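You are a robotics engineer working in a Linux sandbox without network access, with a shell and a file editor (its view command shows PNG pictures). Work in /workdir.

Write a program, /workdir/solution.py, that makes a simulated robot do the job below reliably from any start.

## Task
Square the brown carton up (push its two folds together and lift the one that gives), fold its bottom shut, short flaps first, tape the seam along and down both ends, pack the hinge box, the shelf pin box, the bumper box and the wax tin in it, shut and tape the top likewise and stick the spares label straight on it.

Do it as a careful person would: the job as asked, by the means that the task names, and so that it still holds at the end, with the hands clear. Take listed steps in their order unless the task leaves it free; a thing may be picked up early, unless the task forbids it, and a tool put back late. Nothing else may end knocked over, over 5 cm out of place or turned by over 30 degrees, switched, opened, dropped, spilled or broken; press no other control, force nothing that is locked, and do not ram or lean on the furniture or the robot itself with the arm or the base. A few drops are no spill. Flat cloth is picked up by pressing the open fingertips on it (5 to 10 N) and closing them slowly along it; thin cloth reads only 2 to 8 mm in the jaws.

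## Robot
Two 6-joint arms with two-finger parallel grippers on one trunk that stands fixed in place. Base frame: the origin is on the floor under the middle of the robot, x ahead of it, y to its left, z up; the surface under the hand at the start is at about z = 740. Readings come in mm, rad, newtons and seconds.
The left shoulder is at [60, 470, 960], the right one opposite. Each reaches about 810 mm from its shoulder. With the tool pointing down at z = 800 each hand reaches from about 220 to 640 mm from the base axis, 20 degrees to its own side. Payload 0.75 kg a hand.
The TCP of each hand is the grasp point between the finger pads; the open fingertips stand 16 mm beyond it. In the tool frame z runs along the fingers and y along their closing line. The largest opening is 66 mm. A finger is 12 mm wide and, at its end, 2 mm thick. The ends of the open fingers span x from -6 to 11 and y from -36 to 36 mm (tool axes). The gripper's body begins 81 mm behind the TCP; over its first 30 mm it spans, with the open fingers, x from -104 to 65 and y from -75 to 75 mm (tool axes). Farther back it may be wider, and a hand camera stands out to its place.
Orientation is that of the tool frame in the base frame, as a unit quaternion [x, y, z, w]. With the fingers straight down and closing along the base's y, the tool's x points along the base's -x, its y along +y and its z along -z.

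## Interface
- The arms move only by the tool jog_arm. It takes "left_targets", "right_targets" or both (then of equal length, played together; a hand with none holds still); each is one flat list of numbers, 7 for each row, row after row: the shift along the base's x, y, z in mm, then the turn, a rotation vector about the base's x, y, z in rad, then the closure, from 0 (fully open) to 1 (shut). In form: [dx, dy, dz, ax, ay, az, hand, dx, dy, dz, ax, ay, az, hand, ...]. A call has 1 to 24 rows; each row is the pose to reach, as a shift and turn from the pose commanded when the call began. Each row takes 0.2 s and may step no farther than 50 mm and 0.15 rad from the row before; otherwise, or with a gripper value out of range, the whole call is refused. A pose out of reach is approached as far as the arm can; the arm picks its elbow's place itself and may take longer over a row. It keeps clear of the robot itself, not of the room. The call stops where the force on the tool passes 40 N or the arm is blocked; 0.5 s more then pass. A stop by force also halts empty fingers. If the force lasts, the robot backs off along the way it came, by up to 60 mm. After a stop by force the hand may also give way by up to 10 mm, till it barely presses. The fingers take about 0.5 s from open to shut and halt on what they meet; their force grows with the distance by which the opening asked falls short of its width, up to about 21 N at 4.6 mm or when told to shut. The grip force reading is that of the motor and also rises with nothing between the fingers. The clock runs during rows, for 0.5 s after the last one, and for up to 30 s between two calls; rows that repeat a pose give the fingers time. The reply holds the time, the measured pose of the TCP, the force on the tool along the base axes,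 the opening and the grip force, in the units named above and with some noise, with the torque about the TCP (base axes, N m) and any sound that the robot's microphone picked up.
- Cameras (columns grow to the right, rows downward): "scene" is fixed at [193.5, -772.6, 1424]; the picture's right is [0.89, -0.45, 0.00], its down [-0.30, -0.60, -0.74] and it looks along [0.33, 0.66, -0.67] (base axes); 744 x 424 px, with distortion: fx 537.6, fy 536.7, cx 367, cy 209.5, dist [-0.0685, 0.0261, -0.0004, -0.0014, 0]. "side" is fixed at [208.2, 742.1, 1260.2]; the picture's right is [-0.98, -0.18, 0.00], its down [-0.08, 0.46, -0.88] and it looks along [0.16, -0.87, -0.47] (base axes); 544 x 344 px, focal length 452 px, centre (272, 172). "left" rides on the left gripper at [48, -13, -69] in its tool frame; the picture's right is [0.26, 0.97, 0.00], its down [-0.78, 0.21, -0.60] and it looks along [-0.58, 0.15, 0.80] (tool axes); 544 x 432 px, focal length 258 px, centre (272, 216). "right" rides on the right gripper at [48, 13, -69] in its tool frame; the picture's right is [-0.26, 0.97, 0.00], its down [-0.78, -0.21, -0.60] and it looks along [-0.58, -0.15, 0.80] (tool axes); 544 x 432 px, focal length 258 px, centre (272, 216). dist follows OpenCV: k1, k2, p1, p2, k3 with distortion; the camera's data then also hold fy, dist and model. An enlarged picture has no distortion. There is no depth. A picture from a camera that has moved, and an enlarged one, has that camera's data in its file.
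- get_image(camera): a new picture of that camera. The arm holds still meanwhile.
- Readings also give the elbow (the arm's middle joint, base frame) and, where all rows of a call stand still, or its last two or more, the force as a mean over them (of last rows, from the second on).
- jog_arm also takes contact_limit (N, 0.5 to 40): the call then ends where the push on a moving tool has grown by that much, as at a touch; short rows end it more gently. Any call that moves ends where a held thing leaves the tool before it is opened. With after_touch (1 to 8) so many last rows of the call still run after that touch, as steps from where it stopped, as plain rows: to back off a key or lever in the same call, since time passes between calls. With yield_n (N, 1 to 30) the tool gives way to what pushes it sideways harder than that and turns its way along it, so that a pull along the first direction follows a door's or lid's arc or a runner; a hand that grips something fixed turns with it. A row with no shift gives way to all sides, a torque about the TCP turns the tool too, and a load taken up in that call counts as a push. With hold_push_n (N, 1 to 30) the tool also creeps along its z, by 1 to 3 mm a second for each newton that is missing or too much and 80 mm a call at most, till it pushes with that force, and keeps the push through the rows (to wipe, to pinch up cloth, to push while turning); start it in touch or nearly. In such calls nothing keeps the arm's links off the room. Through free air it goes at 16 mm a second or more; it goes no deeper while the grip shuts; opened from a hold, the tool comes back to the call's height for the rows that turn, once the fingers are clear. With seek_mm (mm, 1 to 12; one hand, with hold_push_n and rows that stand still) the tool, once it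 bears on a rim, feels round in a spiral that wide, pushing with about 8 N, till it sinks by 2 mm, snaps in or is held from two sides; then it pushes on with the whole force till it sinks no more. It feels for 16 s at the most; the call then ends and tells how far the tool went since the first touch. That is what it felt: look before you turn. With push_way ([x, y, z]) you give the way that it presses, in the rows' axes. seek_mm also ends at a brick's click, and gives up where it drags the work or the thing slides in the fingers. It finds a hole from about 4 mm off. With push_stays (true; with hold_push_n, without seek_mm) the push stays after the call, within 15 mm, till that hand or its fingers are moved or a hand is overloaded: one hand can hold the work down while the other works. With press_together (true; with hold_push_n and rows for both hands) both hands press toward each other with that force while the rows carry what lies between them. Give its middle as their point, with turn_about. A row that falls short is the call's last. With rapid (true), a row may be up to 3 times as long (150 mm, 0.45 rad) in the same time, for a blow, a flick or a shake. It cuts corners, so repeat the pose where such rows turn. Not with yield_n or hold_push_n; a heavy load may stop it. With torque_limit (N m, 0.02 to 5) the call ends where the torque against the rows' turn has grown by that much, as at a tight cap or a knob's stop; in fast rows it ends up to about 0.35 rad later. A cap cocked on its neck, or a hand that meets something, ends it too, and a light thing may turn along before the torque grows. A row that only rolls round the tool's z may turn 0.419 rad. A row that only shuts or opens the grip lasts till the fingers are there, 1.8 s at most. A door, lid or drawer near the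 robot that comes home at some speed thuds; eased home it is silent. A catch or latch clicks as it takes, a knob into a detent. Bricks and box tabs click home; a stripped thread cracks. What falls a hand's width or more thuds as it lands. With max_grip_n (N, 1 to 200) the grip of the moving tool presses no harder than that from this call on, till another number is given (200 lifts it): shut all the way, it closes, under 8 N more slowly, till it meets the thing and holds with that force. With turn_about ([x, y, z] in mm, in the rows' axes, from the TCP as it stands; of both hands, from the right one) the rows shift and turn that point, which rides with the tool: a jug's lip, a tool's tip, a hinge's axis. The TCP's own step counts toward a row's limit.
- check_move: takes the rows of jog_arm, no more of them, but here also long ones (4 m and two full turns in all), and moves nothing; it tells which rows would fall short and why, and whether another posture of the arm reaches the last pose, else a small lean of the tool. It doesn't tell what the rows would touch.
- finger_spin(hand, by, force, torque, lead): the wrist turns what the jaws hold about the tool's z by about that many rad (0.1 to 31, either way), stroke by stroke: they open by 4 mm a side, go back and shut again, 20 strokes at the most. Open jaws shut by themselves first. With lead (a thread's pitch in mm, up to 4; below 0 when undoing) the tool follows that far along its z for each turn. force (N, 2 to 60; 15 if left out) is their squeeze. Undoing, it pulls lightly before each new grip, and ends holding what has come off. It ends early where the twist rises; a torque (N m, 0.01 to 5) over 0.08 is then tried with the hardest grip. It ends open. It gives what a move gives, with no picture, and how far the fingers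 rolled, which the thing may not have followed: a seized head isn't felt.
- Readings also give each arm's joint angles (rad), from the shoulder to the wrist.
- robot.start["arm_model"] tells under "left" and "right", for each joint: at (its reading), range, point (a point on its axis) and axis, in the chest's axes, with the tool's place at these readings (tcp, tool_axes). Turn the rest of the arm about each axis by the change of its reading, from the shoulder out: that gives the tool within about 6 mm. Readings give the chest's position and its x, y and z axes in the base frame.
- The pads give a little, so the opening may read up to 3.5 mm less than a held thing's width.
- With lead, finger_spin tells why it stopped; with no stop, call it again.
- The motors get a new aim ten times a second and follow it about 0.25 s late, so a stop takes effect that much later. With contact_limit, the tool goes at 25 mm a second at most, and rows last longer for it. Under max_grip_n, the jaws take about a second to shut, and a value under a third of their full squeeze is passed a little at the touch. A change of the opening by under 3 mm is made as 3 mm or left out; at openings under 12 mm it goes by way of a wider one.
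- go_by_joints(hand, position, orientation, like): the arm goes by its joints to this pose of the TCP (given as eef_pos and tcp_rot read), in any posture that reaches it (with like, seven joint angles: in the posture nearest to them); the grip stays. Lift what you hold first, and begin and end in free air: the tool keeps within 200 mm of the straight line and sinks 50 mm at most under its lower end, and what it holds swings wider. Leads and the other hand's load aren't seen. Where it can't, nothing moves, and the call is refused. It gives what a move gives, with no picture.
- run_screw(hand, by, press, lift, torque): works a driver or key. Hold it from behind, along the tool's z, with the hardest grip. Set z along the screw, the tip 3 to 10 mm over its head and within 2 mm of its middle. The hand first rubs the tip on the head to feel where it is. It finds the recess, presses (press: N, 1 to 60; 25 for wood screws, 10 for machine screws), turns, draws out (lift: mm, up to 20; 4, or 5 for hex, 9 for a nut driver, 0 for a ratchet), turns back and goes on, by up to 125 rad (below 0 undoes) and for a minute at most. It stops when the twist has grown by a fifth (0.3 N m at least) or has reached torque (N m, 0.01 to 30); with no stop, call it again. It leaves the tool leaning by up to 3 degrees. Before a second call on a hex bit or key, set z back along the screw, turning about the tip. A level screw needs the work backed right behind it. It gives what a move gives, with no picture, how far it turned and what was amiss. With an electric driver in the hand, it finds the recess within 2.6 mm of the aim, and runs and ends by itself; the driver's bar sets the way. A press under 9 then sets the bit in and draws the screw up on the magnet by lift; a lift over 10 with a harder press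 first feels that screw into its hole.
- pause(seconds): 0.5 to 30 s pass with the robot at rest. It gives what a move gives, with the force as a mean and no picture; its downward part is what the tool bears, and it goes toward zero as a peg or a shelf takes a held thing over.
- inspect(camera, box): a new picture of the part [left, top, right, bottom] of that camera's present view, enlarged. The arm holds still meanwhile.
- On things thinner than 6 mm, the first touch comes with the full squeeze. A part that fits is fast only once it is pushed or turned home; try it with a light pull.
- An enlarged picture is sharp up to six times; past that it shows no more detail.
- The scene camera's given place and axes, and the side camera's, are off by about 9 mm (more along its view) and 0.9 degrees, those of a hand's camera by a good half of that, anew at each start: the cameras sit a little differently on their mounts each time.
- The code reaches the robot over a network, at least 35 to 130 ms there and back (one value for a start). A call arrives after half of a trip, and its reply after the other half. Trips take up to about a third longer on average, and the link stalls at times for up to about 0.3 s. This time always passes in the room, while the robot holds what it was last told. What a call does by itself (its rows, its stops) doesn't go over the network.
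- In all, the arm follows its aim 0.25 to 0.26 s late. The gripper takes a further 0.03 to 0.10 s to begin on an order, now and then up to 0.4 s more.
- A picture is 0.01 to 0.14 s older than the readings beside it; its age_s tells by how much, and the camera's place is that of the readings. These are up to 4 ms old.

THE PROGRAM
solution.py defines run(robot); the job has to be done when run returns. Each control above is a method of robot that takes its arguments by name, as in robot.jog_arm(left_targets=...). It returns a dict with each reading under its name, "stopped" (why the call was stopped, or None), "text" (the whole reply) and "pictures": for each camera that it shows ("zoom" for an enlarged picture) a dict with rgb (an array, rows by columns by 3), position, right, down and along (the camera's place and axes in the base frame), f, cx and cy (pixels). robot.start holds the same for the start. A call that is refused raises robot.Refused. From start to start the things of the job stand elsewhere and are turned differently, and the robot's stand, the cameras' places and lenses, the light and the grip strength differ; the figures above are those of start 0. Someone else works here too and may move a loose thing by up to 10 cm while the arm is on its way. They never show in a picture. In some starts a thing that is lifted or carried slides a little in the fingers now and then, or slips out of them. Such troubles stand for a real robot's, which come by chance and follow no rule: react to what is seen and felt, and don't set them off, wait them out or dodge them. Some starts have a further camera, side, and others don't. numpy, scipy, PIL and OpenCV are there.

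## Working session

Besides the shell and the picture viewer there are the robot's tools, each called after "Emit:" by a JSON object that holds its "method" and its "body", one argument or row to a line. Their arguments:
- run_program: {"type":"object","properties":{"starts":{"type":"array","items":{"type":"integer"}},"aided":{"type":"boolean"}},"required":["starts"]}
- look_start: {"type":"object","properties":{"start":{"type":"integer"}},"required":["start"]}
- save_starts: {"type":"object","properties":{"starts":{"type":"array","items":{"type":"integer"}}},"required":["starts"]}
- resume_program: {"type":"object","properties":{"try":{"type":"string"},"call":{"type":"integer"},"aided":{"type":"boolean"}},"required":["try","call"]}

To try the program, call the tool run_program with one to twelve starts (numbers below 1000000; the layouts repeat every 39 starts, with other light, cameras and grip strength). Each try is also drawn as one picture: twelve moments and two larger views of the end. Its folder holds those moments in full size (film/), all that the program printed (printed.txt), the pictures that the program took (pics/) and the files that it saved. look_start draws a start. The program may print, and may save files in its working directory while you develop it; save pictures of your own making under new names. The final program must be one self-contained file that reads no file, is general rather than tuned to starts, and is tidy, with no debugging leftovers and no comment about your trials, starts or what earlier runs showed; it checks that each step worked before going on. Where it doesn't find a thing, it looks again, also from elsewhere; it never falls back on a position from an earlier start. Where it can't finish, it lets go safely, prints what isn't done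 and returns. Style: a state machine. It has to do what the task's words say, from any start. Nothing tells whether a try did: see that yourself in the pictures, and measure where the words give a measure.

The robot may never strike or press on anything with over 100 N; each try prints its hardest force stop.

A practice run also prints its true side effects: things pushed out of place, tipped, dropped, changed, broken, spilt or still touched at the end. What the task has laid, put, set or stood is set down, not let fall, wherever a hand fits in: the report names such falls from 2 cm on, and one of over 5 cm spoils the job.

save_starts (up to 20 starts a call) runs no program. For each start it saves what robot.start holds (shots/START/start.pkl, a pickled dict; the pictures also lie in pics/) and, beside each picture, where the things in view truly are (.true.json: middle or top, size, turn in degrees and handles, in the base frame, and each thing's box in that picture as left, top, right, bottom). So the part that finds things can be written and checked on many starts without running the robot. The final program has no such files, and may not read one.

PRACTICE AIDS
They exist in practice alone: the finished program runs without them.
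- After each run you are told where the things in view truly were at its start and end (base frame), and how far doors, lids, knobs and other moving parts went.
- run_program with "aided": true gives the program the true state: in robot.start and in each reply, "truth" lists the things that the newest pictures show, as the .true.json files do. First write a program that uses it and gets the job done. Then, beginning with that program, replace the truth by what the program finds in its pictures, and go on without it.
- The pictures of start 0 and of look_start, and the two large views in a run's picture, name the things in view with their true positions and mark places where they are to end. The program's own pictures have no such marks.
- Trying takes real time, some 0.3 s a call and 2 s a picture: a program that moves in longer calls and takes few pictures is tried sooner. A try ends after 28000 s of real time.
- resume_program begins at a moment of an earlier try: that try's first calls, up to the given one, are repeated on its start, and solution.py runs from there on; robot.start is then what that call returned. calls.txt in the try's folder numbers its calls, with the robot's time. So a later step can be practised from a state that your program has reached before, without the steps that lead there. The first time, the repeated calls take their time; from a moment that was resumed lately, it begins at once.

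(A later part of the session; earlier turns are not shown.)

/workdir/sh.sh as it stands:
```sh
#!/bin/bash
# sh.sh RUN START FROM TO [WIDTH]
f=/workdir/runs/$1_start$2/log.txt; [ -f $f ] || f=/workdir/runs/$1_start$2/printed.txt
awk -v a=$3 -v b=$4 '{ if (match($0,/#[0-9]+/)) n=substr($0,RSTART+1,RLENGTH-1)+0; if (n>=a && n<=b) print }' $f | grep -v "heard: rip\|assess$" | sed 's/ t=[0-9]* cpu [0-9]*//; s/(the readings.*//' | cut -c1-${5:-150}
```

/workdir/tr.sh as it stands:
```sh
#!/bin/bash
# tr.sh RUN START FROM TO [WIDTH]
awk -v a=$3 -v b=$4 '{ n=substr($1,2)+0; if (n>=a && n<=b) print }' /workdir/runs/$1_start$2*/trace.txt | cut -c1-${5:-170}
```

```bash
cd /workdir; ls runs/119_start65 runs/119_start65/pics | tail -80 | tr '\n' ' '; ./tr.sh 119 65 565 582 260; cat dev.py
```

```text
734_left.json 734_left.png 735_right.json 735_right.png 742_right.json 742_right.png 744_right.json 744_right.png 752_right.json 752_right.png 754_right.json 754_right.png 759_right.json 759_right.png 762_right.json 762_right.png 764_right.json 764_right.png 769_right.json 769_right.png 771_right.json 771_right.png 777_right.json 777_right.png 779_left.json 779_left.png 780_right.json 780_right.png 793_right.json 793_right.png 795_right.json 795_right.png 805_right.json 805_right.png 807_right.json 807_right.png 812_right.json 812_right.png 816_right.json 816_right.png 818_right.json 818_right.png 823_right.json 823_right.png 825_right.json 825_right.png 830_right.json 830_right.png 832_left.json 832_left.png 833_right.json 833_right.png 839_right.json 839_right.png 841_right.json 841_right.png 844_right.json 844_right.png 853_right.json 853_right.png 855_right.json 855_right.png 861_right.json 861_right.png 864_right.json 864_right.png 867_right.json 867_right.png 871_right.json 871_right.png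 876_right.json 876_right.png 879_right.json 879_right.png 882_right.json 882_right.png 884_right.json 884_right.png 889_right.json 889_right.png #565 lay_tape r[392,-307,1044] e[-2,1,-1] F[0,-1,3] o22 c[376, -158, 792] y3.1 bBf=90 btf=90 fBf=90 ftf=90 rBf=90 rtf=93 red t[381,-311,979] y93 t90
#566 lay_tape r[391,-287,1043] e[-2,1,-2] F[1,-1,3] o22 c[376, -158, 792] y3.1 btf=90 fBf=90 ftf=90 ltf=93 rBf=90 rtf=93 red t[380,-291,979] y92 t90
#567 lay_tape r[390,-266,1043] e[-1,2,-1] F[0,0,2] o22 c[376, -158, 792] y3.1 btf=90 fBf=90 ftf=90 ltf=93 rBf=90 rtf=93 red t[379,-271,979] y93 t90
#568 lay_tape r[389,-247,1043] e[-2,1,-2] F[-1,-2,1] o22 c[376, -158, 792] y3.1 btf=90 fBf=90 ftf=90 ltf=93 rBf=90 rtf=93 red t[378,-251,979] y93 t90
#569 lay_tape r[388,-227,1043] e[-2,1,-2] F[1,-1,2] o22 c[376, -158, 792] y3.1 btf=90 fBf=90 ftf=90 ltf=93 rBf=90 rtf=93 red t[377,-231,979] y94 t90
#570 lay_tape r[391,-254,1171] e[0,2,0] F[0,0,-8] o22 c[376, -158, 792] y3.1 btf=90 fBf=90 ftf=90 ltf=93 rBf=90 rtf=93 red t[379,-258,1107] y93 t90
#571 lay_tape r[402,-436,1137] e[1,0,6] F[0,2,0] o0 c[376, -158, 792] y3.0 bBf=90 btf=90 fBf=90 ftf=90 ltf=93 rBf=90 rtf=93 ~red t[379,-258,1107] y93 t90
#572 recover r[402,-436,1137] F[0,1,0] o0 c[376, -158, 792] y3.0 bBf=90 btf=90 fBf=90 ftf=90 ltf=93 rBf=90 rtf=93 ~red t[379,-258,1107] y93 t90
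#573 recover r[402,-436,1137] F[0,1,1] o0 c[376, -158, 792] y3.0 bBf=90 btf=90 fBf=90 ftf=90 ltf=93 rBf=90 rtf=93 ~red t[379,-258,1107] y93 t90
#574 recover l[378,-102,884] e[8,-8,21] F[1,0,-4] o66 c[376, -158, 792] y3.0 bBf=90 btf=90 fBf=90 ftf=90 ltf=93 rBf=90 rtf=93 ~red t[379,-258,1107] y93 t90
#575 recover l[381,-107,1027] e[4,-5,13] F[0,1,-4] o66 c[376, -157, 792] y3.0 bBf=90 btf=90 ftf=90 ltf=93 lw=92 rBf=90 rtf=93 ~red t[379,-258,1107] y93 t90
#576 recover l[387,478,1122] e[0,1,6] F[6,0,3] o66 c[376, -157, 792] y3.0 btf=90 ftf=90 lBf=90 ltf=93 lw=92 red t[360,-539,767] y162 t176
#577 recover r[385,-468,1122] e[1,-1,6] F[-5,-1,-5] o0 c[376, -157, 792] y3.0 btf=90 ftf=90 lBf=90 ltf=93 lw=92 red t[360,-539,767] y162 t176
#578 seek r[373,-440,995] e[0,0,0] F[0,0,2] o66 c[376, -157, 792] y3.0 btf=90 fBf=90 ftf=90 lBf=90 ltf=93 lw=92 red t[360,-539,767] y162 t176
#580 fetch_gun r[488,-613,914] e[-1,1,1] F[-6,2,0] o60 c[376, -157, 792] y3.0 lw=92 red t[360,-539,767] y162 t176
#582 recover r[488,-613,914] e[0,0,0] F[-5,2,0] o60 c[376, -157, 792] y3.0 lw=92 red t[360,-539,767] y162 t176


import pickle,time,os
np.set_printoptions(precision=1,suppress=True,linewidth=220)
_log=[]; _trace=[]
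def print(*a):
    if LOUD: __import__('builtins').print(*a); return
    if not _log: _log.append(open('log.txt','w'))
    _log[0].write(' '.join(map(str,a))+'\n'); _log[0].flush()
LOUD=__name__=='solution' and 'dry' in ''.join(__import__('sys').argv[:1]) or __import__('sys').argv[:1]==['x']
class Counted:
    def __init__(s,robot,n): s.r,s.n,s.start,s.Refused,s.truth,s.fresh,s.clock=robot,n,robot.start,robot.Refused,{},set(),0
    def __getattr__(s,k):
        if k=='r' or k.startswith('__'): raise AttributeError(k)
        f=getattr(s.r,k)
        def g(**a):
            r=f(**a); s.n+=1; s.clock=r.get('clock',s.clock)
            if r.get('truth'): s.fresh={t['name'] for t in r['truth']}; s.truth.update({t['name']:t for t in r['truth']})
            if r.get('stopped'): print('  #%d STOP'%s.n,r['stopped'][:130])
            for l in r.get('text','').split('\n'):
                if l.startswith('heard'): print('  #%d'%s.n,l[:90])
            return r
        return g
def part(b,n): return b.robot.truth.get('brown carton '+n)
def cstate(b):
    o=[]
    for n,t in sorted(b.robot.truth.items()):
        if n not in b.robot.fresh: continue
        if n=='brown carton' and t['tilt']%90>2 and t['tilt']%90<88: o.append('tilt%.0f'%t['tilt'])
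        elif n.startswith('brown carton') and 'now' in t and (n.endswith('left wall') or abs(t['now'])>2.5 and 'flap' in n): o.append(''.join(w[0] if w!='bottom' else 'B' for w in n.split()[2:])+f"={t['now']:.0f}")
    try:
        l,r=vec(*part(b,'left wall')['centre']),vec(*part(b,'right wall')['centre'])
        if l[1]<r[1]: l,r=r,l
        o.insert(0,'c%s y%.1f'%(((l+r)/2).round().astype(int).tolist(),heading(l-r)-90))
    except TypeError: pass
    return ' '.join(o)
def pr(b,tag='',hs=HANDS,extra=''):
    print('  #%d'%b.robot.n,tag,*['%s%s F%s'%(h[0],(b.pose(h)[0]).round().astype(int).tolist(),b.force(h).round().astype(int).tolist()) for h in hs],cstate(b),extra)
TRUE={'tape gun':'red tape gun'}
def compare(b,thing):
    t=b.robot.truth.get(TRUE.get(thing.name,thing.name))
    if thing.name=='flat carton' and 'brown carton' in b.robot.truth:
        t=dict(b.robot.truth['brown carton']); a=np.radians(t['yaw']); t['centre']=vec(*t['centre'])+85*vec(np.cos(a),np.sin(a),0)
    if t is None or thing.place is None: return '%s %s'%(thing.name,thing.place)
    return '%s %s err %s %.0f'%(thing.name.split()[0],thing.place.round().astype(int).tolist(),(thing.place[:2]-t['centre'][:2]).round(1),0 if len(thing.yaws)==1 else wrap(thing.place[2]-t['yaw'],90))
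def unfold(b,views):
    "the right wall, top and left wall of a shut carton, rectified from each view"
    c=b.carton
    if c.lying or c.long.min()<75: return
    S=np.arange(-230,230.); X=np.arange(-95,95.); p,R=c.pose()
    g=np.dstack(np.broadcast_arrays(X[:,None],np.clip(S,-123.8,123.8)[None],52.5-np.maximum(abs(S)-123.8,0)[None]))
    print('   taped',''.join('.#'[int(k)] for k in c.taped(views)))
    im=np.vstack([v.from_above(v.rgb,p+g@R.T) for v in views]); im[:5,10::20]=255
    cv2.imwrite('top_%d.png'%b.robot.n,im[...,::-1])
def dump(name,views,*rest):
    views=[copy.copy(v) for v in views]
    for v in views: v.shares,v.known,v.lit=None,{},None
    pickle.dump((views,*rest),open(name,'wb'))
class Dev(Job):
    VERBOSE=(); now=''; SPLIT={}
    def read(s,reply):
        r=super().read(reply)
        if hasattr(s.robot,'n') and 'left_opening' in reply and not LOUD:
            if not _trace: _trace.append(open('trace.txt','w'))
            I=lambda v:','.join(str(int(round(x))) for x in v); o=[]
            for h in getattr(s,'moved',HANDS):
                p,R=s.pose(h); t=getattr(s,'target',{}).get(h)
                o.append('%s[%s]%s F[%s] o%.0f'%(h[0],I(p),'' if t is None else ' e[%s]'%I(p-s.arms[h].pose(t)[0]),I(s.force(h)),s.opening(h)))
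            T=s.robot.truth; name=s.carrying[1].name if getattr(s,'carrying',0) else 'red tape gun' if getattr(s,'gun',0) and s.gun.hold is not None else 'spares label' if 'label' in s.now else getattr(s,'watch','')
            _trace[0].write('#%d %s %s %s %s\n'%(s.robot.n,s.now,' '.join(o),cstate(s),'%s%s[%s] y%.0f t%.0f'%('' if name in s.robot.fresh else '~',name[:5],I(T[name]['centre']),T[name].get('yaw',0),T[name].get('tilt',0)) if name in T else '')); _trace[0].flush()
        return r
    def follow(s,tracks,*a,**k):
        s.target={h:Q[-1] for h,Q in tracks.items()}; s.tracks=tracks
        try: return super().follow(tracks,*a,**k)
        finally: s.target=s.tracks={}
    def play(s,commands,**k):
        s.moved=list(commands); n=len(next(iter(commands.values()))); step=s.SPLIT.get(s.now,n)
        if step>=n: return super().play(commands,**k)
        T=getattr(s,'tracks',{})
        for i in range(0,n,step):
            s.target={h:Q[min(i+step,len(Q))-1] for h,Q in T.items()}; super().play({h:Q[i:i+step] for h,Q in commands.items()},**k)
    def see_carton(s,*a,**k):
        c0=copy.copy(s.carton),s.former; look=s.look; s.look=lambda *a,**k:(setattr(s,'last',look(*a,**k)) or s.last)
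        try: v=super().see_carton(*a,**k); unfold(s,v); return v
        finally:
            del s.look; dump('see_%d.pkl'%s.robot.n,s.last,c0,s.table,cstate(s))
            c=s.carton; print('  #%d seen'%s.robot.n,c.place,'sh %.0f'%c.shear,c.short.round(),c.long.round(),np.round(getattr(s,'marks',0),2).tolist(),'| true',cstate(s))
    def pack(s):
        g=s.unpacked()[0]
        try: return super().pack()
        finally:
            if g in s.packed: print('  packed',compare(s,g),s.robot.truth[g.name]['centre'],s.robot.truth[g.name].get('tilt'))
    def stick_label(s):
        try: return super().stick_label()
        finally: print('  label in hand',getattr(s.label,'debug',0),s.robot.truth.get('spares label'))
    def confirm(s,thing,view,*a):
        s.watch=TRUE.get(thing.name,thing.name); r=super().confirm(thing,view,*a); print('  #%d confirm'%s.robot.n,r,compare(s,thing)); return r
    def check_gun(s):
        v=s.view; s.view=lambda h:(s.kept.append(v(h)) or s.kept[-1]); s.kept=[]
        try: super().check_gun()
        finally:
            del s.view; t=s.robot.truth.get('red tape gun')
            if t and s.kept:
                p,R=held(s.pose(RIGHT),inverse(s.gun.hand())); print('  #%d hold'%s.robot.n,s.gun.hold,'centre err',p+R@vec(0,0,29)-t['centre'],'tilt %.0f/%.0f yaw %.0f/%.0f'%(np.degrees(np.arccos(R[2,2])),t['tilt'],heading(R[:,0]),t['yaw']))
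                pickle.dump((s.kept[-1],t,s.gun.hold),open('gun_%d.pkl'%s.robot.n,'wb'))
            s.kept=[]
    def move(s,ways,*a,**k):
        r=super().move(ways,*a,**k)
        if s.now in s.VERBOSE: pr(s,'',list(ways))
        return r
class Any(pickle.Unpickler):
    def find_class(s,m,n): return globals()[n] if m in('<run_path>','solution') else type(n,(),{}) if m=='__main__' else super().find_class(m,n)
def register():
    import sys,types
    sys.modules.setdefault(__name__,types.ModuleType(__name__)).__dict__.update(globals())
def defaults(b):
    register()
    f=Job(type('R',(),{'start':b.reply})())
    for k,v in f.__dict__.items(): b.__dict__.setdefault(k,v)
    for n in ('carton','gun','feeder','label'):
        for k,v in getattr(f,n).__dict__.items(): getattr(b,n).__dict__.setdefault(k,v)
def start(robot,ck=None):
    if ck:
        import glob
        n,state,d=Any(open(glob.glob('/workdir/runs/%s*/ck_%s.pkl'%ck)[0],'rb')).load()
        b=Dev.__new__(Dev); b.__dict__.update(d); b.robot=Counted(robot,n); b.progress=None; defaults(b); b.read(robot.start)
        if robot.start.get('truth'): b.robot.truth={t['name']:t for t in robot.start['truth']}
        return b,getattr(b,state)
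    register(); b=Dev(Counted(robot,0)); return b,b.calibrate
def save(b,state):
    d={k:v for k,v in b.__dict__.items() if k not in('robot','last') and not callable(v)}; d['reply']={k:v for k,v in d['reply'].items() if k!='pictures'}
    pickle.dump((b.robot.n,state.__name__,d),open('ck_%d.pkl'%b.robot.n,'wb'))
def drive(b,state,stop=(),most=110,catch=True):
    while state and (most:=most-1)>=0:
        b.now=state.__name__
        if b.now not in('calibrate','survey'): save(b,state)
        print('== #%d t=%.0f cpu %.0f %s'%(b.robot.n,b.robot.clock,time.process_time(),b.now))
        if b.now in stop: break
        if b.now=='lay_out': print('  ',' | '.join(compare(b,t) for t in b.things if t is not b.carton),'front',b.table.front)
        state=b.step(state) if catch else state()
        if max(b.failures.values(),default=0)>=b.MOST_FAILURES: b.give_up(); break
        if b.now=='lay_out': print('   station',b.station,'bench',b.bench)
def surveyed(robot):
    "skip the calibration on a start that has one on file"
    import glob
    for f in glob.glob('/workdir/v/sv*.pkl'):
        n,state,d=Any(open(f,'rb')).load()
        if np.abs(vec(*d['reply']['left_joint angles'])-robot.start['left_joint angles']).max()<.01 and np.abs(vec(*d['reply']['right_joint angles'])-robot.start['right_joint angles']).max()<.01:
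            b=Dev.__new__(Dev); b.__dict__.update(d); b.robot=Counted(robot,0); b.read(robot.start); b.now=''; defaults(b)
            for a in b.arms.values(): b.rebase(a)
            b.park(*HANDS); return b,b.lay_out
def true_gun(b):
    "true roller place in the true carton's frame, slant and cant"
    from scipy.optimize import least_squares
    t=b.robot.truth['red tape gun']; c=vec(*t['centre']); h=vec(*t['handles'][0])-c
    p0,R0=held(b.pose(RIGHT),inverse(b.gun.hand()))
    def res(r):
        R=turn(r)@R0
        return [*(R@vec(-86.5,-18,0)*0+R@HV-h),(np.degrees(np.arccos(R[2,2]))-t['tilt'])*1.5,*(r*2)]
    R=turn(least_squares(res,ZERO).x)@R0
    C,yaw=true_carton(b); Y=rz(yaw); Rc=Y.T@R
    return (c+R@(Gun.ROLLER-vec(0,0,29))-C)@Y-52.5*EZ,np.degrees(np.arctan2(Rc[1,0],-Rc[2,0])),np.degrees(np.arcsin(Rc[2,2])),np.degrees(np.arcsin(Rc[1,2]))
HV=vec(-94,-18,0)
def true_carton(b):
    "true centre and yaw of a standing carton from the parts in view"
    T=b.robot.truth; best=None
    for p,q,o in (('',' back wall',0),(' left wall',' right wall',90),(' front bottom flap',' back bottom flap',0),(' front top flap',' back top flap',0),(' left bottom flap',' right bottom flap',90)):
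        p,q='brown carton'+p,'brown carton'+q
        if p in T and q in T and (best is None or not best[0]) and abs(T[p].get('now',0)-T[q].get('now',0))*('flap' in p)<4:
            u,w=vec(*T[p]['centre']),vec(*T[q]['centre']); f=p in b.robot.fresh and q in b.robot.fresh
            if best is None or f: best=f,(u+w)/2,wrap(heading(u-w)-o,180)
    if best is None: return b.carton.pose()[0],b.carton.place[2]
    best[1][2]=b.carton.pose()[0][2]
    return best[1:]
def prg(b,tag=''):
    p,R=held(b.pose(RIGHT),inverse(b.gun.hand())); c,Y=b.carton.pose(); tr,s,cant,toe=true_gun(b)
    print('  #%d'%b.robot.n,tag,'est',((p+R@Gun.ROLLER-c)@Y-52.5*EZ).round(),'true',tr.round(),'s%.0f c%.0f t%.0f'%(s,cant,toe),'F',b.force(RIGHT).round(),b.force(LEFT).round()[2],true_carton(b)[0][:2],'%.1f'%true_carton(b)[1])
```

```bash
cd /workdir; ls runs/119_start65/pics | grep -E '^(57|58|59|60|61|62|63|64).*png' | tr '\n' ' '; cat mont.py; cat dry.py
```

```text
570_left.png 571_right.png 584_right.png 587_right.png 589_right.png 598_right.png 602_right.png 610_right.png 632_right.png 634_right.png 639_right.png 641_right.png 646_right.png 649_right.png import sys
from PIL import Image, ImageDraw
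def mont(files,out,cols,scale=1.0,labels=None):
    ims=[Image.open(f).convert('RGB') for f in files]
    ims=[i.resize((int(i.width*scale),int(i.height*scale)),Image.LANCZOS) for i in ims]
    w=max(i.width for i in ims);h=max(i.height for i in ims)
    rows=(len(ims)+cols-1)//cols
    M=Image.new('RGB',(w*cols,h*rows))
    d=ImageDraw.Draw(M)
    for k,i in enumerate(ims):
        M.paste(i,((k%cols)*w,(k//cols)*h))
        t=labels[k] if labels else files[k][-28:]
        d.rectangle([(k%cols)*w,(k//cols)*h,(k%cols)*w+7*len(t),(k//cols)*h+12],fill=(0,0,0))
        d.text(((k%cols)*w+2,(k//cols)*h),t,fill=(255,255,0))
    M.save(out)
if __name__=='__main__':
    mont(sys.argv[4:],sys.argv[1],int(sys.argv[2]),float(sys.argv[3]))
# dry.py SOURCE [first] [stop]: run the states with ideal kinematics and no pictures. SOURCE: cal set number or run/ck
import sys,glob,pickle,time
__name__='solution'
import types; M=sys.modules['solution']=types.ModuleType('solution')
exec('\n'.join(open(f).read() for f in sorted(glob.glob('/workdir/src/*.py'))+['/workdir/dev.py']),M.__dict__); globals().update({k:v for k,v in M.__dict__.items() if not k.startswith('__')})
class Fake:
    n=0; clock=0; truth={}; fresh=set()
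class Dry(Job):
    quiet=False; width=None; laid=np.zeros(18,bool)
    def follow(s,tracks,forces=None,free=True,rest=1,**o):
        for h,Q in tracks.items():
            a=s.arms[h]; m=min((np.array(Q)-a.LIMITS[0]).min(),(a.LIMITS[1]-np.array(Q)).min())
            if m<0.03 and not s.quiet: print('     margin',h,round(m,2),Q[-1])
            a.q=np.array(Q[-1]); a.goal=a.command=a.q
        s.robot.clock+=.2*len(Q)+.7; s.robot.n+=1
    def play(s,*a,**k): s.robot.clock+=1
    def wait(s,t): s.robot.clock+=t
    def view(s,h): s.robot.clock+=3; return None
    def opening(s,h): return 66*(1-s.arms[h].grip)
    def short_angle(s,h): return 170
    def check_gun(s):
        s.arms[RIGHT].grip=2/3; Gun.refit_hold=lambda *a:True; super().check_gun()
    def grip(s,c,**k): super().grip({h:2/3 if s.now=='fetch_gun' and v==1 else v for h,v in c.items()},**k)
    def has(s,h,g): return True
    def has_gun(s): return True
    def confirm(s,t,v,*a): return True
    def heard(s,x): return 1
    def see_carton(s,*a):
        s.former=None; return super().see_carton(*a)
    def lay_tape(s):
        r=super().lay_tape(); s.laid[:10]=True; return r
    def spin(s):
        r=super().spin(); s.laid=s.laid[::-1] if s.carton.place[2]==0 else s.laid; return r
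    def fold_long(s):
        s.laid=np.zeros(18,bool); Carton.taped=lambda c,v,e=1:s.laid.copy(); return super().fold_long()
    def plan_standing(s,*a):
        r=super().plan_standing(*a)
        if s.now=='stand' and (r[0]<.5 or not s.quiet): print('     stand %.2f'%r[0],s.carton.place.round(),s.station)
        return r
    def plan_packing(s,g,e,p,*w):
        r=super().plan_packing(g,e,p,*w)
        if s.now=='pack' and r[0]>.05 and (r[0]<.5 or not s.quiet or max(x[0] for x in e)<.5): print('     pack %s %.2f'%(g.name,r[0]),np.round([x[0] for x in e][:5],2).tolist(),'pitch %.0f'%np.degrees(np.arccos(-r[1][1][2,2])))
        return r
    def choose(s,options,way_of,boxes=(),grip=None,least=-.1):
        import inspect; who=inspect.stack()[1].function
        o,q=super().choose(options,way_of,boxes,grip,least); m=[round(float(s.rate(h,w,boxes,grip)[0]),2) for h,w in way_of(o).items()]
        if min(m)<.5 or not s.quiet and who!='look': print('     %s %s %s'%(who,str(o)[:50].replace('\n',''),m))
        return o,q
    def plan_squaring(s,*a):
        r=super().plan_squaring(*a)
        if s.now!='lay_out' and r[1]: print('     square %.2f'%r[0],r[1][2:])
        return r
    def transfer(s,h,g,places):
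        p=g.place; r=super().transfer(h,g,places)
        if not s.quiet or not r: print('     transfer',h,g.name,p.round(),'->',g.place.round() if r else 'NO',len(places))
        return r
def surveyed(s):
    f=f'/workdir/v/sv{s}.pkl'
    if not glob.glob(f):
        D,T,S=pickle.load(open(f'/workdir/runs/080_start{s}/cal.pkl','rb'))
        Fake.start=S; b=Dry(Fake())
        for h,q,c in D: b.arms[h].q=q; b.views.append(View(b.arms[h],c,66))
        b.points=calibrate(b.views)
        for h,arm in b.arms.items(): arm.table_tone=table_tone([v for v in b.views if v.arm is arm]); arm.q=arm.goal=arm.command=b.PARK
        b.survey(); b.robot.truth={t['name']:t for t in T}
        print(' | '.join(compare(b,t) for t in b.things if t is not b.carton),b.table.front)
        pickle.dump((0,'lay_out',{k:v for k,v in b.__dict__.items() if k!='robot'}),open(f,'wb'))
    return f
def load(src):
    f=surveyed(src) if src.isdigit() else src if src.endswith('.pkl') else glob.glob('/workdir/runs/%s*/ck_%s.pkl'%tuple(src.split('/')))[0]
    n,state,d=Any(open(f,'rb')).load(); b=Dry(type('F',(Fake,),{'start':d['reply']})()); b.__dict__.update(d); defaults(b); return b,state
def dry(b,state,stop=None):
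    Thing.refit=lambda s,v,st=None:(st and setattr(s,'place',st[0])) or True; Carton.refit=lambda s,*a,**k:True; Carton.taped=lambda *a:np.zeros(18,bool); Label.refit_hold=lambda *a:True
    state=getattr(b,state)
    while state and state.__name__!=stop:
        b.now=state.__name__; t=time.time()
        if not b.quiet: print('  ',b.now,'t=%.0f'%b.robot.clock)
        state=state()
        if b.now=='lay_out': print('     flat',b.flat.place.round(),'move',(b.bench-b.flat.place).round(),'station',b.station.round())
        if time.time()-t>6: print('     cpu %s %.0f'%(b.now,time.time()-t))
if sys.argv[0].endswith('dry.py'):
    args=[a for a in sys.argv[1:] if a!='-q']; Dry.quiet='-q' in sys.argv
    for src in args[0].split(','):
        b,state=load(src); print('=====',src)
        try: dry(b,state,args[1] if len(args)>1 else None)
        except Failure as f: print('   FAIL in',b.now,f)
```

```bash
cd /workdir; P=runs/119_start65/pics; python3 mont.py v/a.png 3 0.9 $P/632_right.png $P/634_right.png $P/639_right.png $P/641_right.png $P/646_right.png $P/649_right.png; grep -n "fetch_gun\|recover\|seek" runs/119_start65/calls.txt | head -3; sed -n 625,650p runs/119_start65/calls.txt | cut -c1-150
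```

```text
625 1196.2 s jog_arm
626 1201.6 s jog_arm
627 1202.8 s jog_arm
628 1203.9 s jog_arm
629 1207.2 s jog_arm
630 1207.3 s get_image
631 1213.2 s jog_arm
632 1214.2 s jog_arm
633 1214.3 s get_image
634 1215.8 s jog_arm
635 1216.8 s jog_arm
636 1216.9 s get_image
637 1218.2 s jog_arm
638 1220.2 s jog_arm
639 1221.1 s jog_arm
640 1223.3 s jog_arm
641 1227.3 s jog_arm
642 1229.0 s jog_arm
643 1230.8 s jog_arm
644 1230.9 s get_image
645 1236.7 s jog_arm
646 1237.5 s jog_arm
647 1237.5 s get_image
648 1243.3 s jog_arm
649 1244.3 s jog_arm
650 1244.3 s get_image
```

View /workdir/v/a.png

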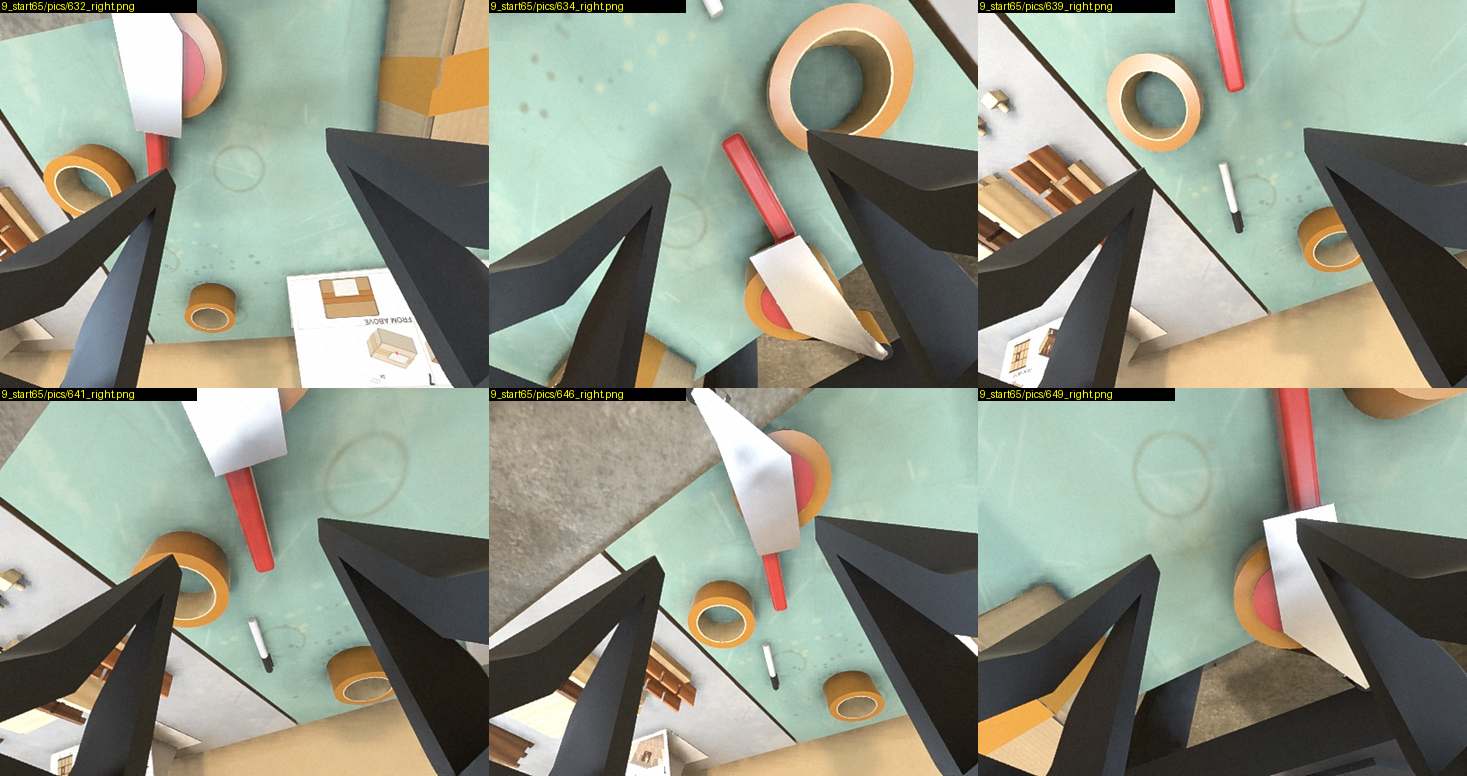

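```bash
cd /workdir; for f in runs/1[01]*_start*/log.txt; do d=$(dirname $f); grep -n "^[a-z_]*: .*left the tool\|has left the grip\|slipped" $f | while read l; do n=$(echo "$l" | cut -d: -f1); c=$(head -$n $f | grep -o '#[0-9]*' | tail -1 | tr -d '#'); echo "$(basename $d) #$c $(echo $l | cut -d: -f2) | $(grep -m1 "^#$((c-1)) " $d/trace.txt | grep -o '[~a-z ]\{5,6\}\[[^]]*\] y[-0-9]* t[0-9]*$') -> $(awk -v c=$c '{n=substr($1,2)+0} n>c && n<c+12' $d/trace.txt | grep -o ' [a-z][a-z ]\{4\}\[[^]]*\] y[-0-9]* t[0-9]*$' | head -3 | tail -1)"; done; done
```

```text
116_start40 #59 clear |  wax t[407,32,757] y-56 t0 ->  wax t[405,30,757] y-61 t0
116_start40 #280 lay_tape |  ->  red t[345,-430,769] y79 t0
116_start42 #328 return_gun |  ->  red t[375,-672,769] y-41 t0
116_start42 #416 relay |  hinge[368,215,760] y0 t0 ->  hinge[366,215,760] y0 t0
116_start69 #426 relay |  wax t[533,138,757] y113 t0 ->  wax t[529,127,757] y116 t0
117_start108 #399 relay |  wax t[532,139,757] y113 t0 ->  wax t[401,96,769] y120 t41
117_start108 #422 relay |  wax t[404,96,769] y117 t40 ->  wax t[399,97,769] y116 t39
117_start108 #690 fetch_gun |  red t[507,-625,769] y24 t0 ->  red t[532,-681,769] y34 t0
117_start108 #709 fetch_gun |  red t[531,-679,769] y33 t0 ->  red t[547,-681,769] y41 t0
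117_start46 #340 pack |  hinge[312,50,760] y0 t0 ->  hinge[310,46,760] y1 t0
117_start55 #58 clear |  shelf[287,36,755] y76 t0 ->  shelf[337,79,755] y81 t0
117_start55 #76 clear |  shelf[338,79,755] y81 t0 ->  shelf[337,78,755] y80 t0
119_start65 #571 lay_tape |  red t[379,-258,1107] y93 t90 ->  red t[360,-539,767] y162 t176
119_start71 #638 fetch_gun |  red t[438,-519,769] y-20 t0 ->  red t[442,-521,769] y-22 t0
```

```bash
cd /workdir; ./sh.sh 119 62 0 80 260 | head -30; ls runs/119_start62/pics | grep png | tr '\n' ' '
```

```text
== #0 calibrate
== #47 survey
== #47 lay_out
   flat [435, -211, -8] err [7.2 3.8] -0 | label [586, 149, -2] err [4.9 7.2] -2 | tape [432, -526, 10] err [7.8 2.8] 0 | hinge [356, 106, -5] err [8.  3.9] 0 | wax [394, 296, 0] err [8.2 4.1] 0 | shelf [308, 232, 172] err [7.7 4.4] 0 | bumper [583, 27, 152] e
   station [ 350. -150.] bench [ 435.4 -211.4   -8. ]
== #47 clear
  #49 confirm True hinge [356, 105, -5] err [7.7 2.9] 0
  #53 confirm True hinge [355, 105, -5] err [7.4 2.9] 0
  #66 confirm True hinge [357, 140, 0] err [7.9 2.7] 0
== #66 clear
clear: the hands find no way to do this step
== #66 recover
== #69 clear
clear: the hands find no way to do this step
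== #69 recover
== #69 clear
clear: the hands find no way to do this step
== #69 recover
== #69 clear
clear: the hands find no way to do this step
== #69 recover
== #69 clear
clear: the hands find no way to do this step
== #69 recover
== #69 clear
clear: the hands find no way to do this step
== #69 recover
== #69 clear
clear: the hands find no way to do this step
Not done: squaring the carton up, shutting and taping the bottom, packing the hinge box, packing the wax tin, packing the shelf pin box, packing the bumper box, shutting and taping the top, sticking the label on
000_left.png 000_right.png 000_scene.png 000_side.png 004_left.png 006_left.png 009_left.png 013_left.png 016_left.png 018_left.png 021_left.png 023_left.png 026_left.png 030_left.png 034_right.png 038_right.png 040_right.png 043_right.png 045_right.png 048_right.png 050_right.png 053_right.png 055_right.png 059_right.png 063_left.png 067_left.png 082_left.png 
```

```bash
cd /workdir; cat src/f_erect.py; ls runs/119_start62/ck*
```

```text
# ------------------------------------------- squaring the carton, turning it

class Squaring(namedtuple("Squaring", "origin axes x shift flip slant")):
    """The hands' poses while the flat carton opens to an angle: the left one blocks a fold, the right one lifts the other.

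    They meet the folds at x, and take the carton to the right by shift."""

    TILT = 18

    def point(self, angle, y, z):
        return self.origin + self.axes @ vec(self.x, y - self.shift * np.clip((angle - 66) / 20, 0, 1), z)

    def lifter(self, angle, out=0, up=0, depth=None):
        """One fingertip reaches below the top of the fold by depth; by default so far that the other comes to bear."""
        cos, sin = np.cos(np.radians(angle)), np.sin(np.radians(angle))
        depth = depth or np.interp(angle, (70, 84), (16, 20.4))
        y = -35 - 171 * cos - 3.7 * sin + depth * min(np.tan(np.radians(self.TILT)), cos / sin)
        return tip_at(self.point(angle, y - out, 7 + 170 * sin - depth + up),
                      self.axes @ rx(self.TILT) @ rz(90 - 90 * self.flip) @ DOWN, 3.5, -33 * self.flip)

    def blocker(self, angle, out=0, up=0):
        """Once the wall is steep, the fingertips leave the table and the hand leans away from it."""
        (azimuth, tilt), steep = self.slant, np.interp(angle, (62, 82), (0, 1))
        return tip_at(self.point(angle, 204 + out, 13 * np.sin(np.radians(tilt)) + up + 22 * steep),
                      lean(self.axes @ rz(azimuth) @ EY, tilt + steep * (36 - tilt)) @ rz(180))


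class Erecting(Preparing):
    """The states that square the carton up, stand it on an end, spin it and roll it over."""

    def lay_out(self):
        """Choose where the carton is to be squared up and where it is to stand."""
        def cost(move):
            return np.linalg.norm(move[:2]) / 600 + abs(move[2] - swing) / 50

        self.station = self.choose_station(-150)
        swing = np.clip(self.flat.place[2], -8, 16) - self.flat.place[2]
        moves = sorted(corners(np.arange(-135, 91, 15), np.arange(-45, 106, 15), {swing, swing / 2, 0}), key=cost)
        fixed = [TRUNK, *self.feeder.boxes(), *self.gun.boxes()]
        best = -np.inf, None
        for move in moves:
            place = self.flat.place + move
            if move.any() and distances(self.flat.boxes(place)[0].points(25), fixed).min() < 12:
                continue
            mark = self.plan_squaring(place, fixed)[0] - cost(move)
            if mark > best[0]:
                best = mark, place
            if best[0] > 0.8 - cost(move):
                break
        self.bench = best[1]
        return self.clear

    def choose_station(self, y):
        """A place near this y at which the carton has room to spin."""
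        wish = vec(np.clip(self.table.front + 110, 350, 385), y)
        places = corners(wish[0] + np.arange(-15, 16, 5), y + np.arange(-60, 61, 5), (TABLE + 20,))
        room = distances(places[:, None] + drum(0, 0, 152, (0,)), [*self.feeder.boxes(), *self.gun.boxes()]).min(1)
        return places[np.argmax(10 * np.minimum(room, 22) - np.linalg.norm(places[:, :2] - wish, axis=1)), :2]

    def see_carton(self, hands=HANDS):
        """Look at the carton from both sides and bring what is known of it up to date.

        Once its bottom is shut, its outline is much the same every way up; the tape tells whether it has turned."""
        guesses = [self.carton, *filter(None, [self.former])]
        for tilts, turns in (((45, 35, 55), (10, 30, -10, 50)), ((30, 20), (50, 70, 30))):
            sights = {h: [(SIDE[h] * (90 + turn_), tilt) for turn_ in turns for tilt in tilts] for h in hands}
            views = self.look(self.carton.pose()[0] + 20 * EZ, 400, sights)
            fits = [copy.copy(guess) for guess in guesses]
            marks = [guess.refit(views, self.table) for guess in fits]
            if max(marks) > 0.7:
                marks = [mark + 0.05 * guess.taped(views, -1 if guess.floored else 1).sum() for mark, guess in zip(marks, fits)]
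                marks[0] += 0.08
                vars(self.carton).update(vars(fits[np.argmax(marks)]))
                self.former, self.marks = None, marks
                return views
        raise Failure("the carton is not as it should be")

    def see_flat(self):
        centre = self.flat.pose()[0]
        views = self.look(centre, 400, {h: [(SIDE[h] * (90 + a), tilt) for tilt in (35, 45) for a in (10, 30, 50)] for h in HANDS})
        if not (self.flat.refit(views) or self.flat.search(views, self.table)):
            self.find(self.flat)

    def drag(self):
        """Slide the flat carton under the fingertips to where it can be squared up. Towed by an end, it turns as well."""
        flat, spread = self.flat, 15000.0  # the square of the radius at which the table's friction acts
        for _ in range(7):
            self.see_flat()
            centre, axes = flat.pose()
            (across, along, _), swing = (self.bench - flat.place) * (1, 1, 0) @ axes, np.radians(self.bench[2] - flat.place[2])
            if np.hypot(across, along) < 12 and abs(swing) < 0.11:
                break
            if abs(swing) > 0.11:
                across = np.copysign(max(abs(across), spread * abs(swing) / 140), across)
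            lever = np.clip(-spread * swing * across / (across ** 2 + 400), -140, 140)

            def way(option):
                share, azimuth, tilt = option
                y = 10 + share * lever
                move = axes @ vec(across * (1 + (y - 10) ** 2 / spread), along, 0)
                touch = tip_at(centre + axes @ vec(0, y, np.interp(y, (35, 204), (13, 7))), axes @ rz(azimuth) @ lean(-EX, tilt), 3.5)
                there = shifted(touch, move + 8 * unit(move))
                return {RIGHT: [shifted(touch, 40 * EZ), touch, there, shifted(there, 40 * EZ)]}

            option, postures = self.choose(itertools.product((1, 0.6, 0.3, 0), (90, 45, 0, 135), (0, 8)), way, self.obstacles(flat), 0)
            _, touch, there, _ = way(option)[RIGHT]
            self.travel(postures, 0)
            self.place({RIGHT: shifted(touch, 8 * EZ)})
            self.slide(RIGHT, touch, there, 8)
            flat.place = flat.place + axes @ vec(across, along, 0) + vec(0, 0, np.degrees(-option[0] * lever * across / spread))
        else:
            self.see_flat()
        return self.crack

    def plan_squaring(self, place, boxes, angle=2):
        """The mark of the best way to square the carton up at a place, that way, and the postures to begin in."""
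        origin, axes = self.flat.pose(place)
        tube = Carton()
        for shift in (0, 30, 60, 90, 120):
            tube.place, tube.shear = vec(*(origin + axes @ vec(0, 146 - shift, 0))[:2], place[2]), 135
            if min(distances(box.points(30), boxes).min() for box in tube.boxes()) > 12:
                break
        best = -np.inf, None, None
        for x in (-10, -25, 8):
            lifts = []
            for flip in (1, -1):
                plan = Squaring(origin, axes, x, shift, flip, None)
                way = [plan.lifter(angle, 12, 50), plan.lifter(angle, 12, 4), *map(plan.lifter, np.linspace(angle + 8, 135, 6))]
                lifts.append((*self.rate(RIGHT, way, boxes, 0), plan))
            lift_mark, lift, plan = max(lifts, key=lambda result: result[0])
            if lift_mark <= best[0]:
                continue
            for slant in ((0, 25), (20, 25), (35, 25), (0, 30), (20, 30), (35, 30), (20, 35), (35, 35)):
                plan = plan._replace(slant=slant)
                way = [plan.blocker(0, 8, 50), plan.blocker(0, 8), plan.blocker(90), plan.blocker(90, 90, 90)]
                mark, block = self.rate(LEFT, way, boxes, 1)
                mark = min(lift_mark, mark - (slant[1] - 25) / 20)
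                if mark > max(best[0], -0.6):
                    best = mark, plan, {LEFT: block[0], RIGHT: lift[0]}
                if best[0] > 0.8:
                    return best
        return best

    def reach_folds(self, angle):
        """Set the left fingertips on the table beside one fold, with the right hand over the other."""
        _, plan, postures = self.plan_squaring(self.flat.place if angle == 2 else self.bench,
                                               self.obstacles(self.flat, self.carton), angle)
        if not plan:
            raise Failure("the hands cannot get at the carton's folds")
        self.arms[LEFT].grip, self.arms[RIGHT].grip = 1, 0
        self.travel(postures)
        self.place({LEFT: plan.blocker(0, 8, 6), RIGHT: plan.lifter(angle, 12, 9 if angle == 2 else 0)})
        self.move({LEFT: [plan.blocker(0, 8)]}, 4, {LEFT: [ZERO, -8 * EZ]})
        return plan

    def push_folds(self, plan, stages, up=0, depth=None):
        """Go through stages: angle, gap, push along the carton, and how hard the left and the right hand press down."""
        along = plan.axes[:, 1]
        self.move({LEFT: [plan.blocker(a, gap) for a, gap, *_ in stages[1:]],
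                   RIGHT: [plan.lifter(a, gap, up, depth) for a, gap, *_ in stages[1:]]}, 7,
                  {LEFT: [-f * along - z * EZ for *_, f, z, _ in stages], RIGHT: [f * along - z * EZ for *_, f, _, z in stages]})

    def crack(self):
        """Push the folds together and lift the one that gives. Lying flat, it gives only to a push at mid thickness."""
        plan = self.reach_folds(2)
        self.move({RIGHT: [plan.lifter(2, 12, 0, 12)]}, 4, {RIGHT: [ZERO, -5 * EZ]})
        up = self.pose(RIGHT)[0][2] - self.arms[RIGHT].aim[0][2] + (1, 2.5, -0.5, 4, -2)[self.failures["crack"] % 5]
        self.place({RIGHT: plan.lifter(2, 8, up, 3.5)}, 1, 3)
        give = max(abs(np.diff([arm.lead(arm.q, k * plan.axes[:, 1])[0] for k in (0, 1)])[0]) for arm in self.arms.values())
        push = min(16, 0.105 / give)
        stages = [(2, 8, 0, 8, 0), *((2, 0, f, 10, 0) for f in np.linspace(2, push, 5))]
        self.push_folds(plan, stages, up, 3.5)
        span = apart(*map(self.pose, HANDS))[0]
        stages = [stages[-1], *((a, 0, push, 10, 0) for a in (6, 10, 16)), (22, 0, 0.8 * push, 8, 0), (30, 0, 0.6 * push, 6, 0)]
        self.push_folds(plan, stages, up, 3.5)
        opened = 3 < span - apart(*map(self.pose, HANDS))[0] < 27
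        stages = [stages[-1], *((a, 0, 7, 5, 0) for a in (40, 50, 60, 50, 40))] if opened else [(30, 0, 0, 3, 0)]
        self.push_folds(plan, [*stages, (30, 0, 3, 3, 0), *((a, 4, 0, 2, 0) for a in (22, 12, 5)[:1 if opened else 3])], up, 3.5)
        self.move({h: [shifted(self.pose(h), SIDE[h] * 20 * plan.axes[:, 1] + z * EZ) for z in (3, 60)] for h in HANDS})
        if not opened:
            raise Failure("the carton does not open")
        self.carton.place, self.carton.shear, self.flat.place = self.flat.place, 16, None
        return self.assess

    def square(self):
        """Push on, and bend the walls so far past square that they spring back to square."""
        carton = self.carton
        self.bench = carton.place - rz(carton.place[2]) @ vec(0, 84 - 85 * np.cos(np.radians(carton.shear)), 0)
        plan = self.reach_folds(carton.shear)
        stages = [(a, 0, 7, 5 * (a < 60), 0) for a in np.linspace(carton.shear, 82, 10)]
        self.push_folds(plan, [(carton.shear, 8, 0, 8, 0), *stages, (87, 0, 7, 0, 5), (92, 0, 6, 0, 10), (97, 0, 6, 0, 16)])
        self.move({LEFT: [plan.blocker(90, 25, 25), plan.blocker(90, 90, 90)]})
        self.withdraw(LEFT)
        self.move({RIGHT: [plan.lifter(a) for a in range(106, 135, 7)]}, 10, {RIGHT: 5 * plan.axes[:, 1] - 14 * EZ})
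        self.wait(10)
        plan = plan._replace(origin=plan.origin - plan.shift * plan.axes[:, 1], shift=0)
        self.move({RIGHT: [plan.lifter(a, 0, 4) for a in range(127, 70, -7)]}, 12, free=False)
        self.move({RIGHT: [plan.lifter(72, 15, 20), plan.lifter(72, 20, 70)]})
        carton.place, carton.shear = vec(*plan.point(90, 75, 0)[:2], carton.place[2]), 86
        return self.assess

    def spin(self):
        """Give the standing carton a quarter turn: two fingertips push opposite walls."""
        carton = self.carton
        across = carton.across
        start, end = carton.place + vec(0, 0, 90) * across, vec(*self.station, -90)
        half, lever = (124, 60) if across else (89, 90)
        height, shares = carton.pose()[0][2] + 30, np.linspace(0, 1, 10)

        def at(h, style, k, out=0, up=0):
            x, y, yaw = start + k * (end - start)
            point = vec(x, y, height + up) + SIDE[h] * rz(yaw) @ vec(-half - out - np.interp(yaw, (-45, 0), (0, 8)), lever, 0)
            return tip_at(point, lean(rz(style[0]) @ EY * SIDE[h], style[1]), -3)

        def way(h, style):
            return [at(h, style, 0, 20, 65), at(h, style, 0, 18), *(at(h, style, k) for k in shares),
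                    at(h, style, 1, 20), at(h, style, 1, 20, 65)]

        ways, postures = {}, {}
        for h in HANDS:
            styles = itertools.product((2 - 6 * SIDE[h], -12 * SIDE[h], 8 * SIDE[h]), (50, 42, 58, 35))
            style, posture = self.choose(styles, lambda style: {h: way(h, style)}, self.obstacles(carton), 1)
            ways[h], postures[h] = way(h, style), posture[h]
        self.travel(postures, 1)
        self.place({h: ways[h][1] for h in HANDS}, 3)
        self.former, carton.place = copy.copy(carton), vec(*self.station, 0 if across else -90)
        carton.credit = carton.credit[::-1] if across else carton.credit + self.tape
        pushes = [ZERO, *(rz(-90 * k) @ EX * (0.5 + 1.5 * carton.floored) for k in shares), ZERO]
        self.move({h: ways[h][2:-1] for h in HANDS}, 12, {h: SIDE[h] * np.array(pushes) for h in HANDS})
        self.move({h: ways[h][-1:] for h in HANDS})
        return self.assess

    def shift(self):
        """Clamp the standing carton by its ends and slide it to its station."""
        carton = self.carton
        start, goal, height = carton.place, vec(*self.station, 0), carton.pose()[0][2] + 32

        def at(h, slant, k, out=0, up=0):
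            x, y, yaw = start + k * (goal - start)
            back = SIDE[h] * rz(yaw) @ EY
            return tip_at(vec(x, y, height + up) + (124 + out) * back, lean(back, slant), -6)

        def ways(slant):
            return {h: [at(h, slant, 0, 30, 70), at(h, slant, 0, 14), at(h, slant, 1), at(h, slant, 1, 30, 70)] for h in HANDS}

        slant, postures = self.choose((80, 76, 68, 58), ways, self.obstacles(carton), 0)
        clamp = 7 + 2 * carton.floored
        stages = [(0, 0, 0), (0, 0, 0), (0, 0, 3), (0, 0, clamp), (1, 0, clamp), (1, 0, clamp), (1, 0, 3), (1, 0, 0), (1, 4, 0), (1, 20, 0)]
        drag = (0.5 + carton.floored) * unit((goal - start) * (1, 1, 0))
        self.travel(postures, 0)
        self.place({h: way[1] for h, way in ways(slant).items()})
        self.move({h: [at(h, slant, k, out) for k, out, _ in stages[1:]] for h in HANDS}, 8,
                  {h: [-SIDE[h] * f * EY + drag * k * (f > 0) for k, _, f in stages] for h in HANDS})
        carton.place = goal
        self.move({h: way[-1:] for h, way in ways(slant).items()})
        return self.assess

    def roll(self):
        """Clamp the carton by its ends and roll it away from the robot, so that its open end faces the robot."""
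        carton = self.carton
        start, fixed = carton.place, self.obstacles(carton)

        def pose(goal, angle, lift=0):
            x, y, yaw = start + angle / 90 * (goal - start)
            t = np.radians(angle)
            return vec(x, y, TABLE + 89 * np.sin(t) + 136 * np.cos(t) + lift), rz(yaw) @ ry(angle)

        def at(h, option, angle, lift=0, out=0):
            slant, x, goal, twist = option
            back = SIDE[h] * EY
            return held(pose(goal, angle, lift), tip_at(x * EX + (124 + out) * back, ry(-twist) @ lean(back, slant), -6))

        def ways(option):
            return {h: [shifted(at(h, option, 0, 0, 30), 60 * EZ), at(h, option, 0, 0, 14), *(at(h, option, a, 14) for a in (0, 30, 60, 90)),
                        at(h, option, 90, -2, 22), shifted(at(h, option, 90, 0, 40), 90 * EZ)] for h in HANDS}

        def room(goal):
            body = Box.spanning((-89, 89), (-124, 124), (-136, 53)).points(30)
            return min(distances(p + body @ R.T, fixed).min() for p, R in (pose(goal, a) for a in (30, 60, 90)))

        def ease(goal):
            rolled.place = goal
            return min(self.plan_standing(rolled, station)[0], 0.8)

        def squeeze(stages, step):
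            self.move({h: [at(h, option, *stage[:3]) for stage in stages[1:]] for h in HANDS}, step,
                      {h: [-SIDE[h] * f * EY + 0.6 * (lift > 0) * EZ for _, lift, _, f in stages] for h in HANDS})
            return apart(*map(self.pose, HANDS))[0]

        rolled, station = Carton(), self.choose_station(-155)
        rolled.floored = True
        goals = corners((460, 435, 410), start[1] + vec(0, -25, 25, -50, 50, -75), (0,))
        goals = [(ease(goal), goal) for goal in goals if room(goal) > 10]
        goals = [goal for mark, goal in sorted(goals, key=lambda item: -item[0]) if mark > 0.3][:10]
        option, postures = self.choose(itertools.product((79, 76), (-30, -50), goals, (45, 60, 30)), ways, fixed, 0)
        self.travel(postures, 0)
        self.place({h: way[1] for h, way in ways(option).items()})
        span = squeeze([(0, 0, 0, f) for f in (0, 0, 3, 6, 9)], 6)
        self.former, self.station, rolled.place = copy.copy(carton), station, option[2]
        vars(carton).update(vars(rolled))
        for angles in ((0, 0, 10, 20, 30), (30, 40, 50), (50, 60, 70), (70, 80, 90)):
            if squeeze([(a, 14, 0, 9) for a in angles], 15) < span - 16:
                self.move({h: [shifted(self.pose(h), 50 * SIDE[h] * EY + z * EZ) for z in (10, 50)] for h in HANDS}, 15, free=False)
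                raise Failure("the carton has slipped from between the hands")
        squeeze([(90, 14, 0, 9), *((90, -2, out, f) for out, f in ((0, 9), (0, 6.5), (0, 4), (0, 2), (0, 0), (3, 0), (8, 0), (22, 0)))], 6)
        self.move({h: way[-1:] for h, way in ways(option).items()})
        return self.assess

    def plan_standing(self, carton, station):
        """The mark of the best way to pinch a lying carton's upper flap and swing it up, that way, and the posture to begin in."""
        start, yaw, shear = carton.pose()[0], carton.place[2], np.radians(carton.shear)
        rise, boxes = 52.5 if carton.floored else 136, self.obstacles(self.carton)
        best = -1, None, None
        for skew, y, flip in itertools.product((25, 40, 10, 55), (0, -25), (1, -1)):
            def at(angle, lift=0, depth=115):
                k, t = angle / 90, np.radians(angle)
                centre = vec(*(start[:2] + k * (station - start[:2])), TABLE + 89 * np.cos(t) + rise * np.sin(t) + lift)
                hold = vec(86.5 * np.sin(shear), y - 86.5 * np.cos(shear), depth), frame(rx(skew) @ -EZ, flip * EX)
                return held((centre, rz(yaw * (1 - k)) @ ry(angle - 90)), hold)

            way = [at(0, depth=170), at(0), *(at(a, 22) for a in range(10, 81, 10)), at(90, 14), at(90), at(90, depth=175)]
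            mark, Q = self.rate(RIGHT, way, boxes, 0.3)
            if mark > best[0]:
                best = mark, way, Q[0]
            if mark > 0.85:
                break
        return best

    def stand(self):
        """Pinch the upper flap of the lying carton and swing it up, so that the carton stands on its other end."""
        carton, arm = self.carton, self.arms[RIGHT]
        mark, way, posture = self.plan_standing(carton, self.station)
        if mark < -0.1:
            raise Failure("the hand cannot get at the carton's upper flap")
        before, grasp, *swing, down, off = way
        self.park(LEFT)
        self.travel({RIGHT: posture}, 0.3)
        self.place({RIGHT: before})
        self.place({RIGHT: grasp}, step=20)
        self.grip({RIGHT: 1})
        self.former, arm.load = copy.copy(carton), 1.2 * EZ
        carton.lying, carton.place = False, vec(*self.station, 0)
        self.move({RIGHT: [*swing, down]}, 15)
        arm.load = ZERO
        self.grip({RIGHT: 0.5})
        self.move({RIGHT: [off]})
        return self.assess
runs/119_start62/ck_47.pkl
runs/119_start62/ck_66.pkl
runs/119_start62/ck_69.pkl
```

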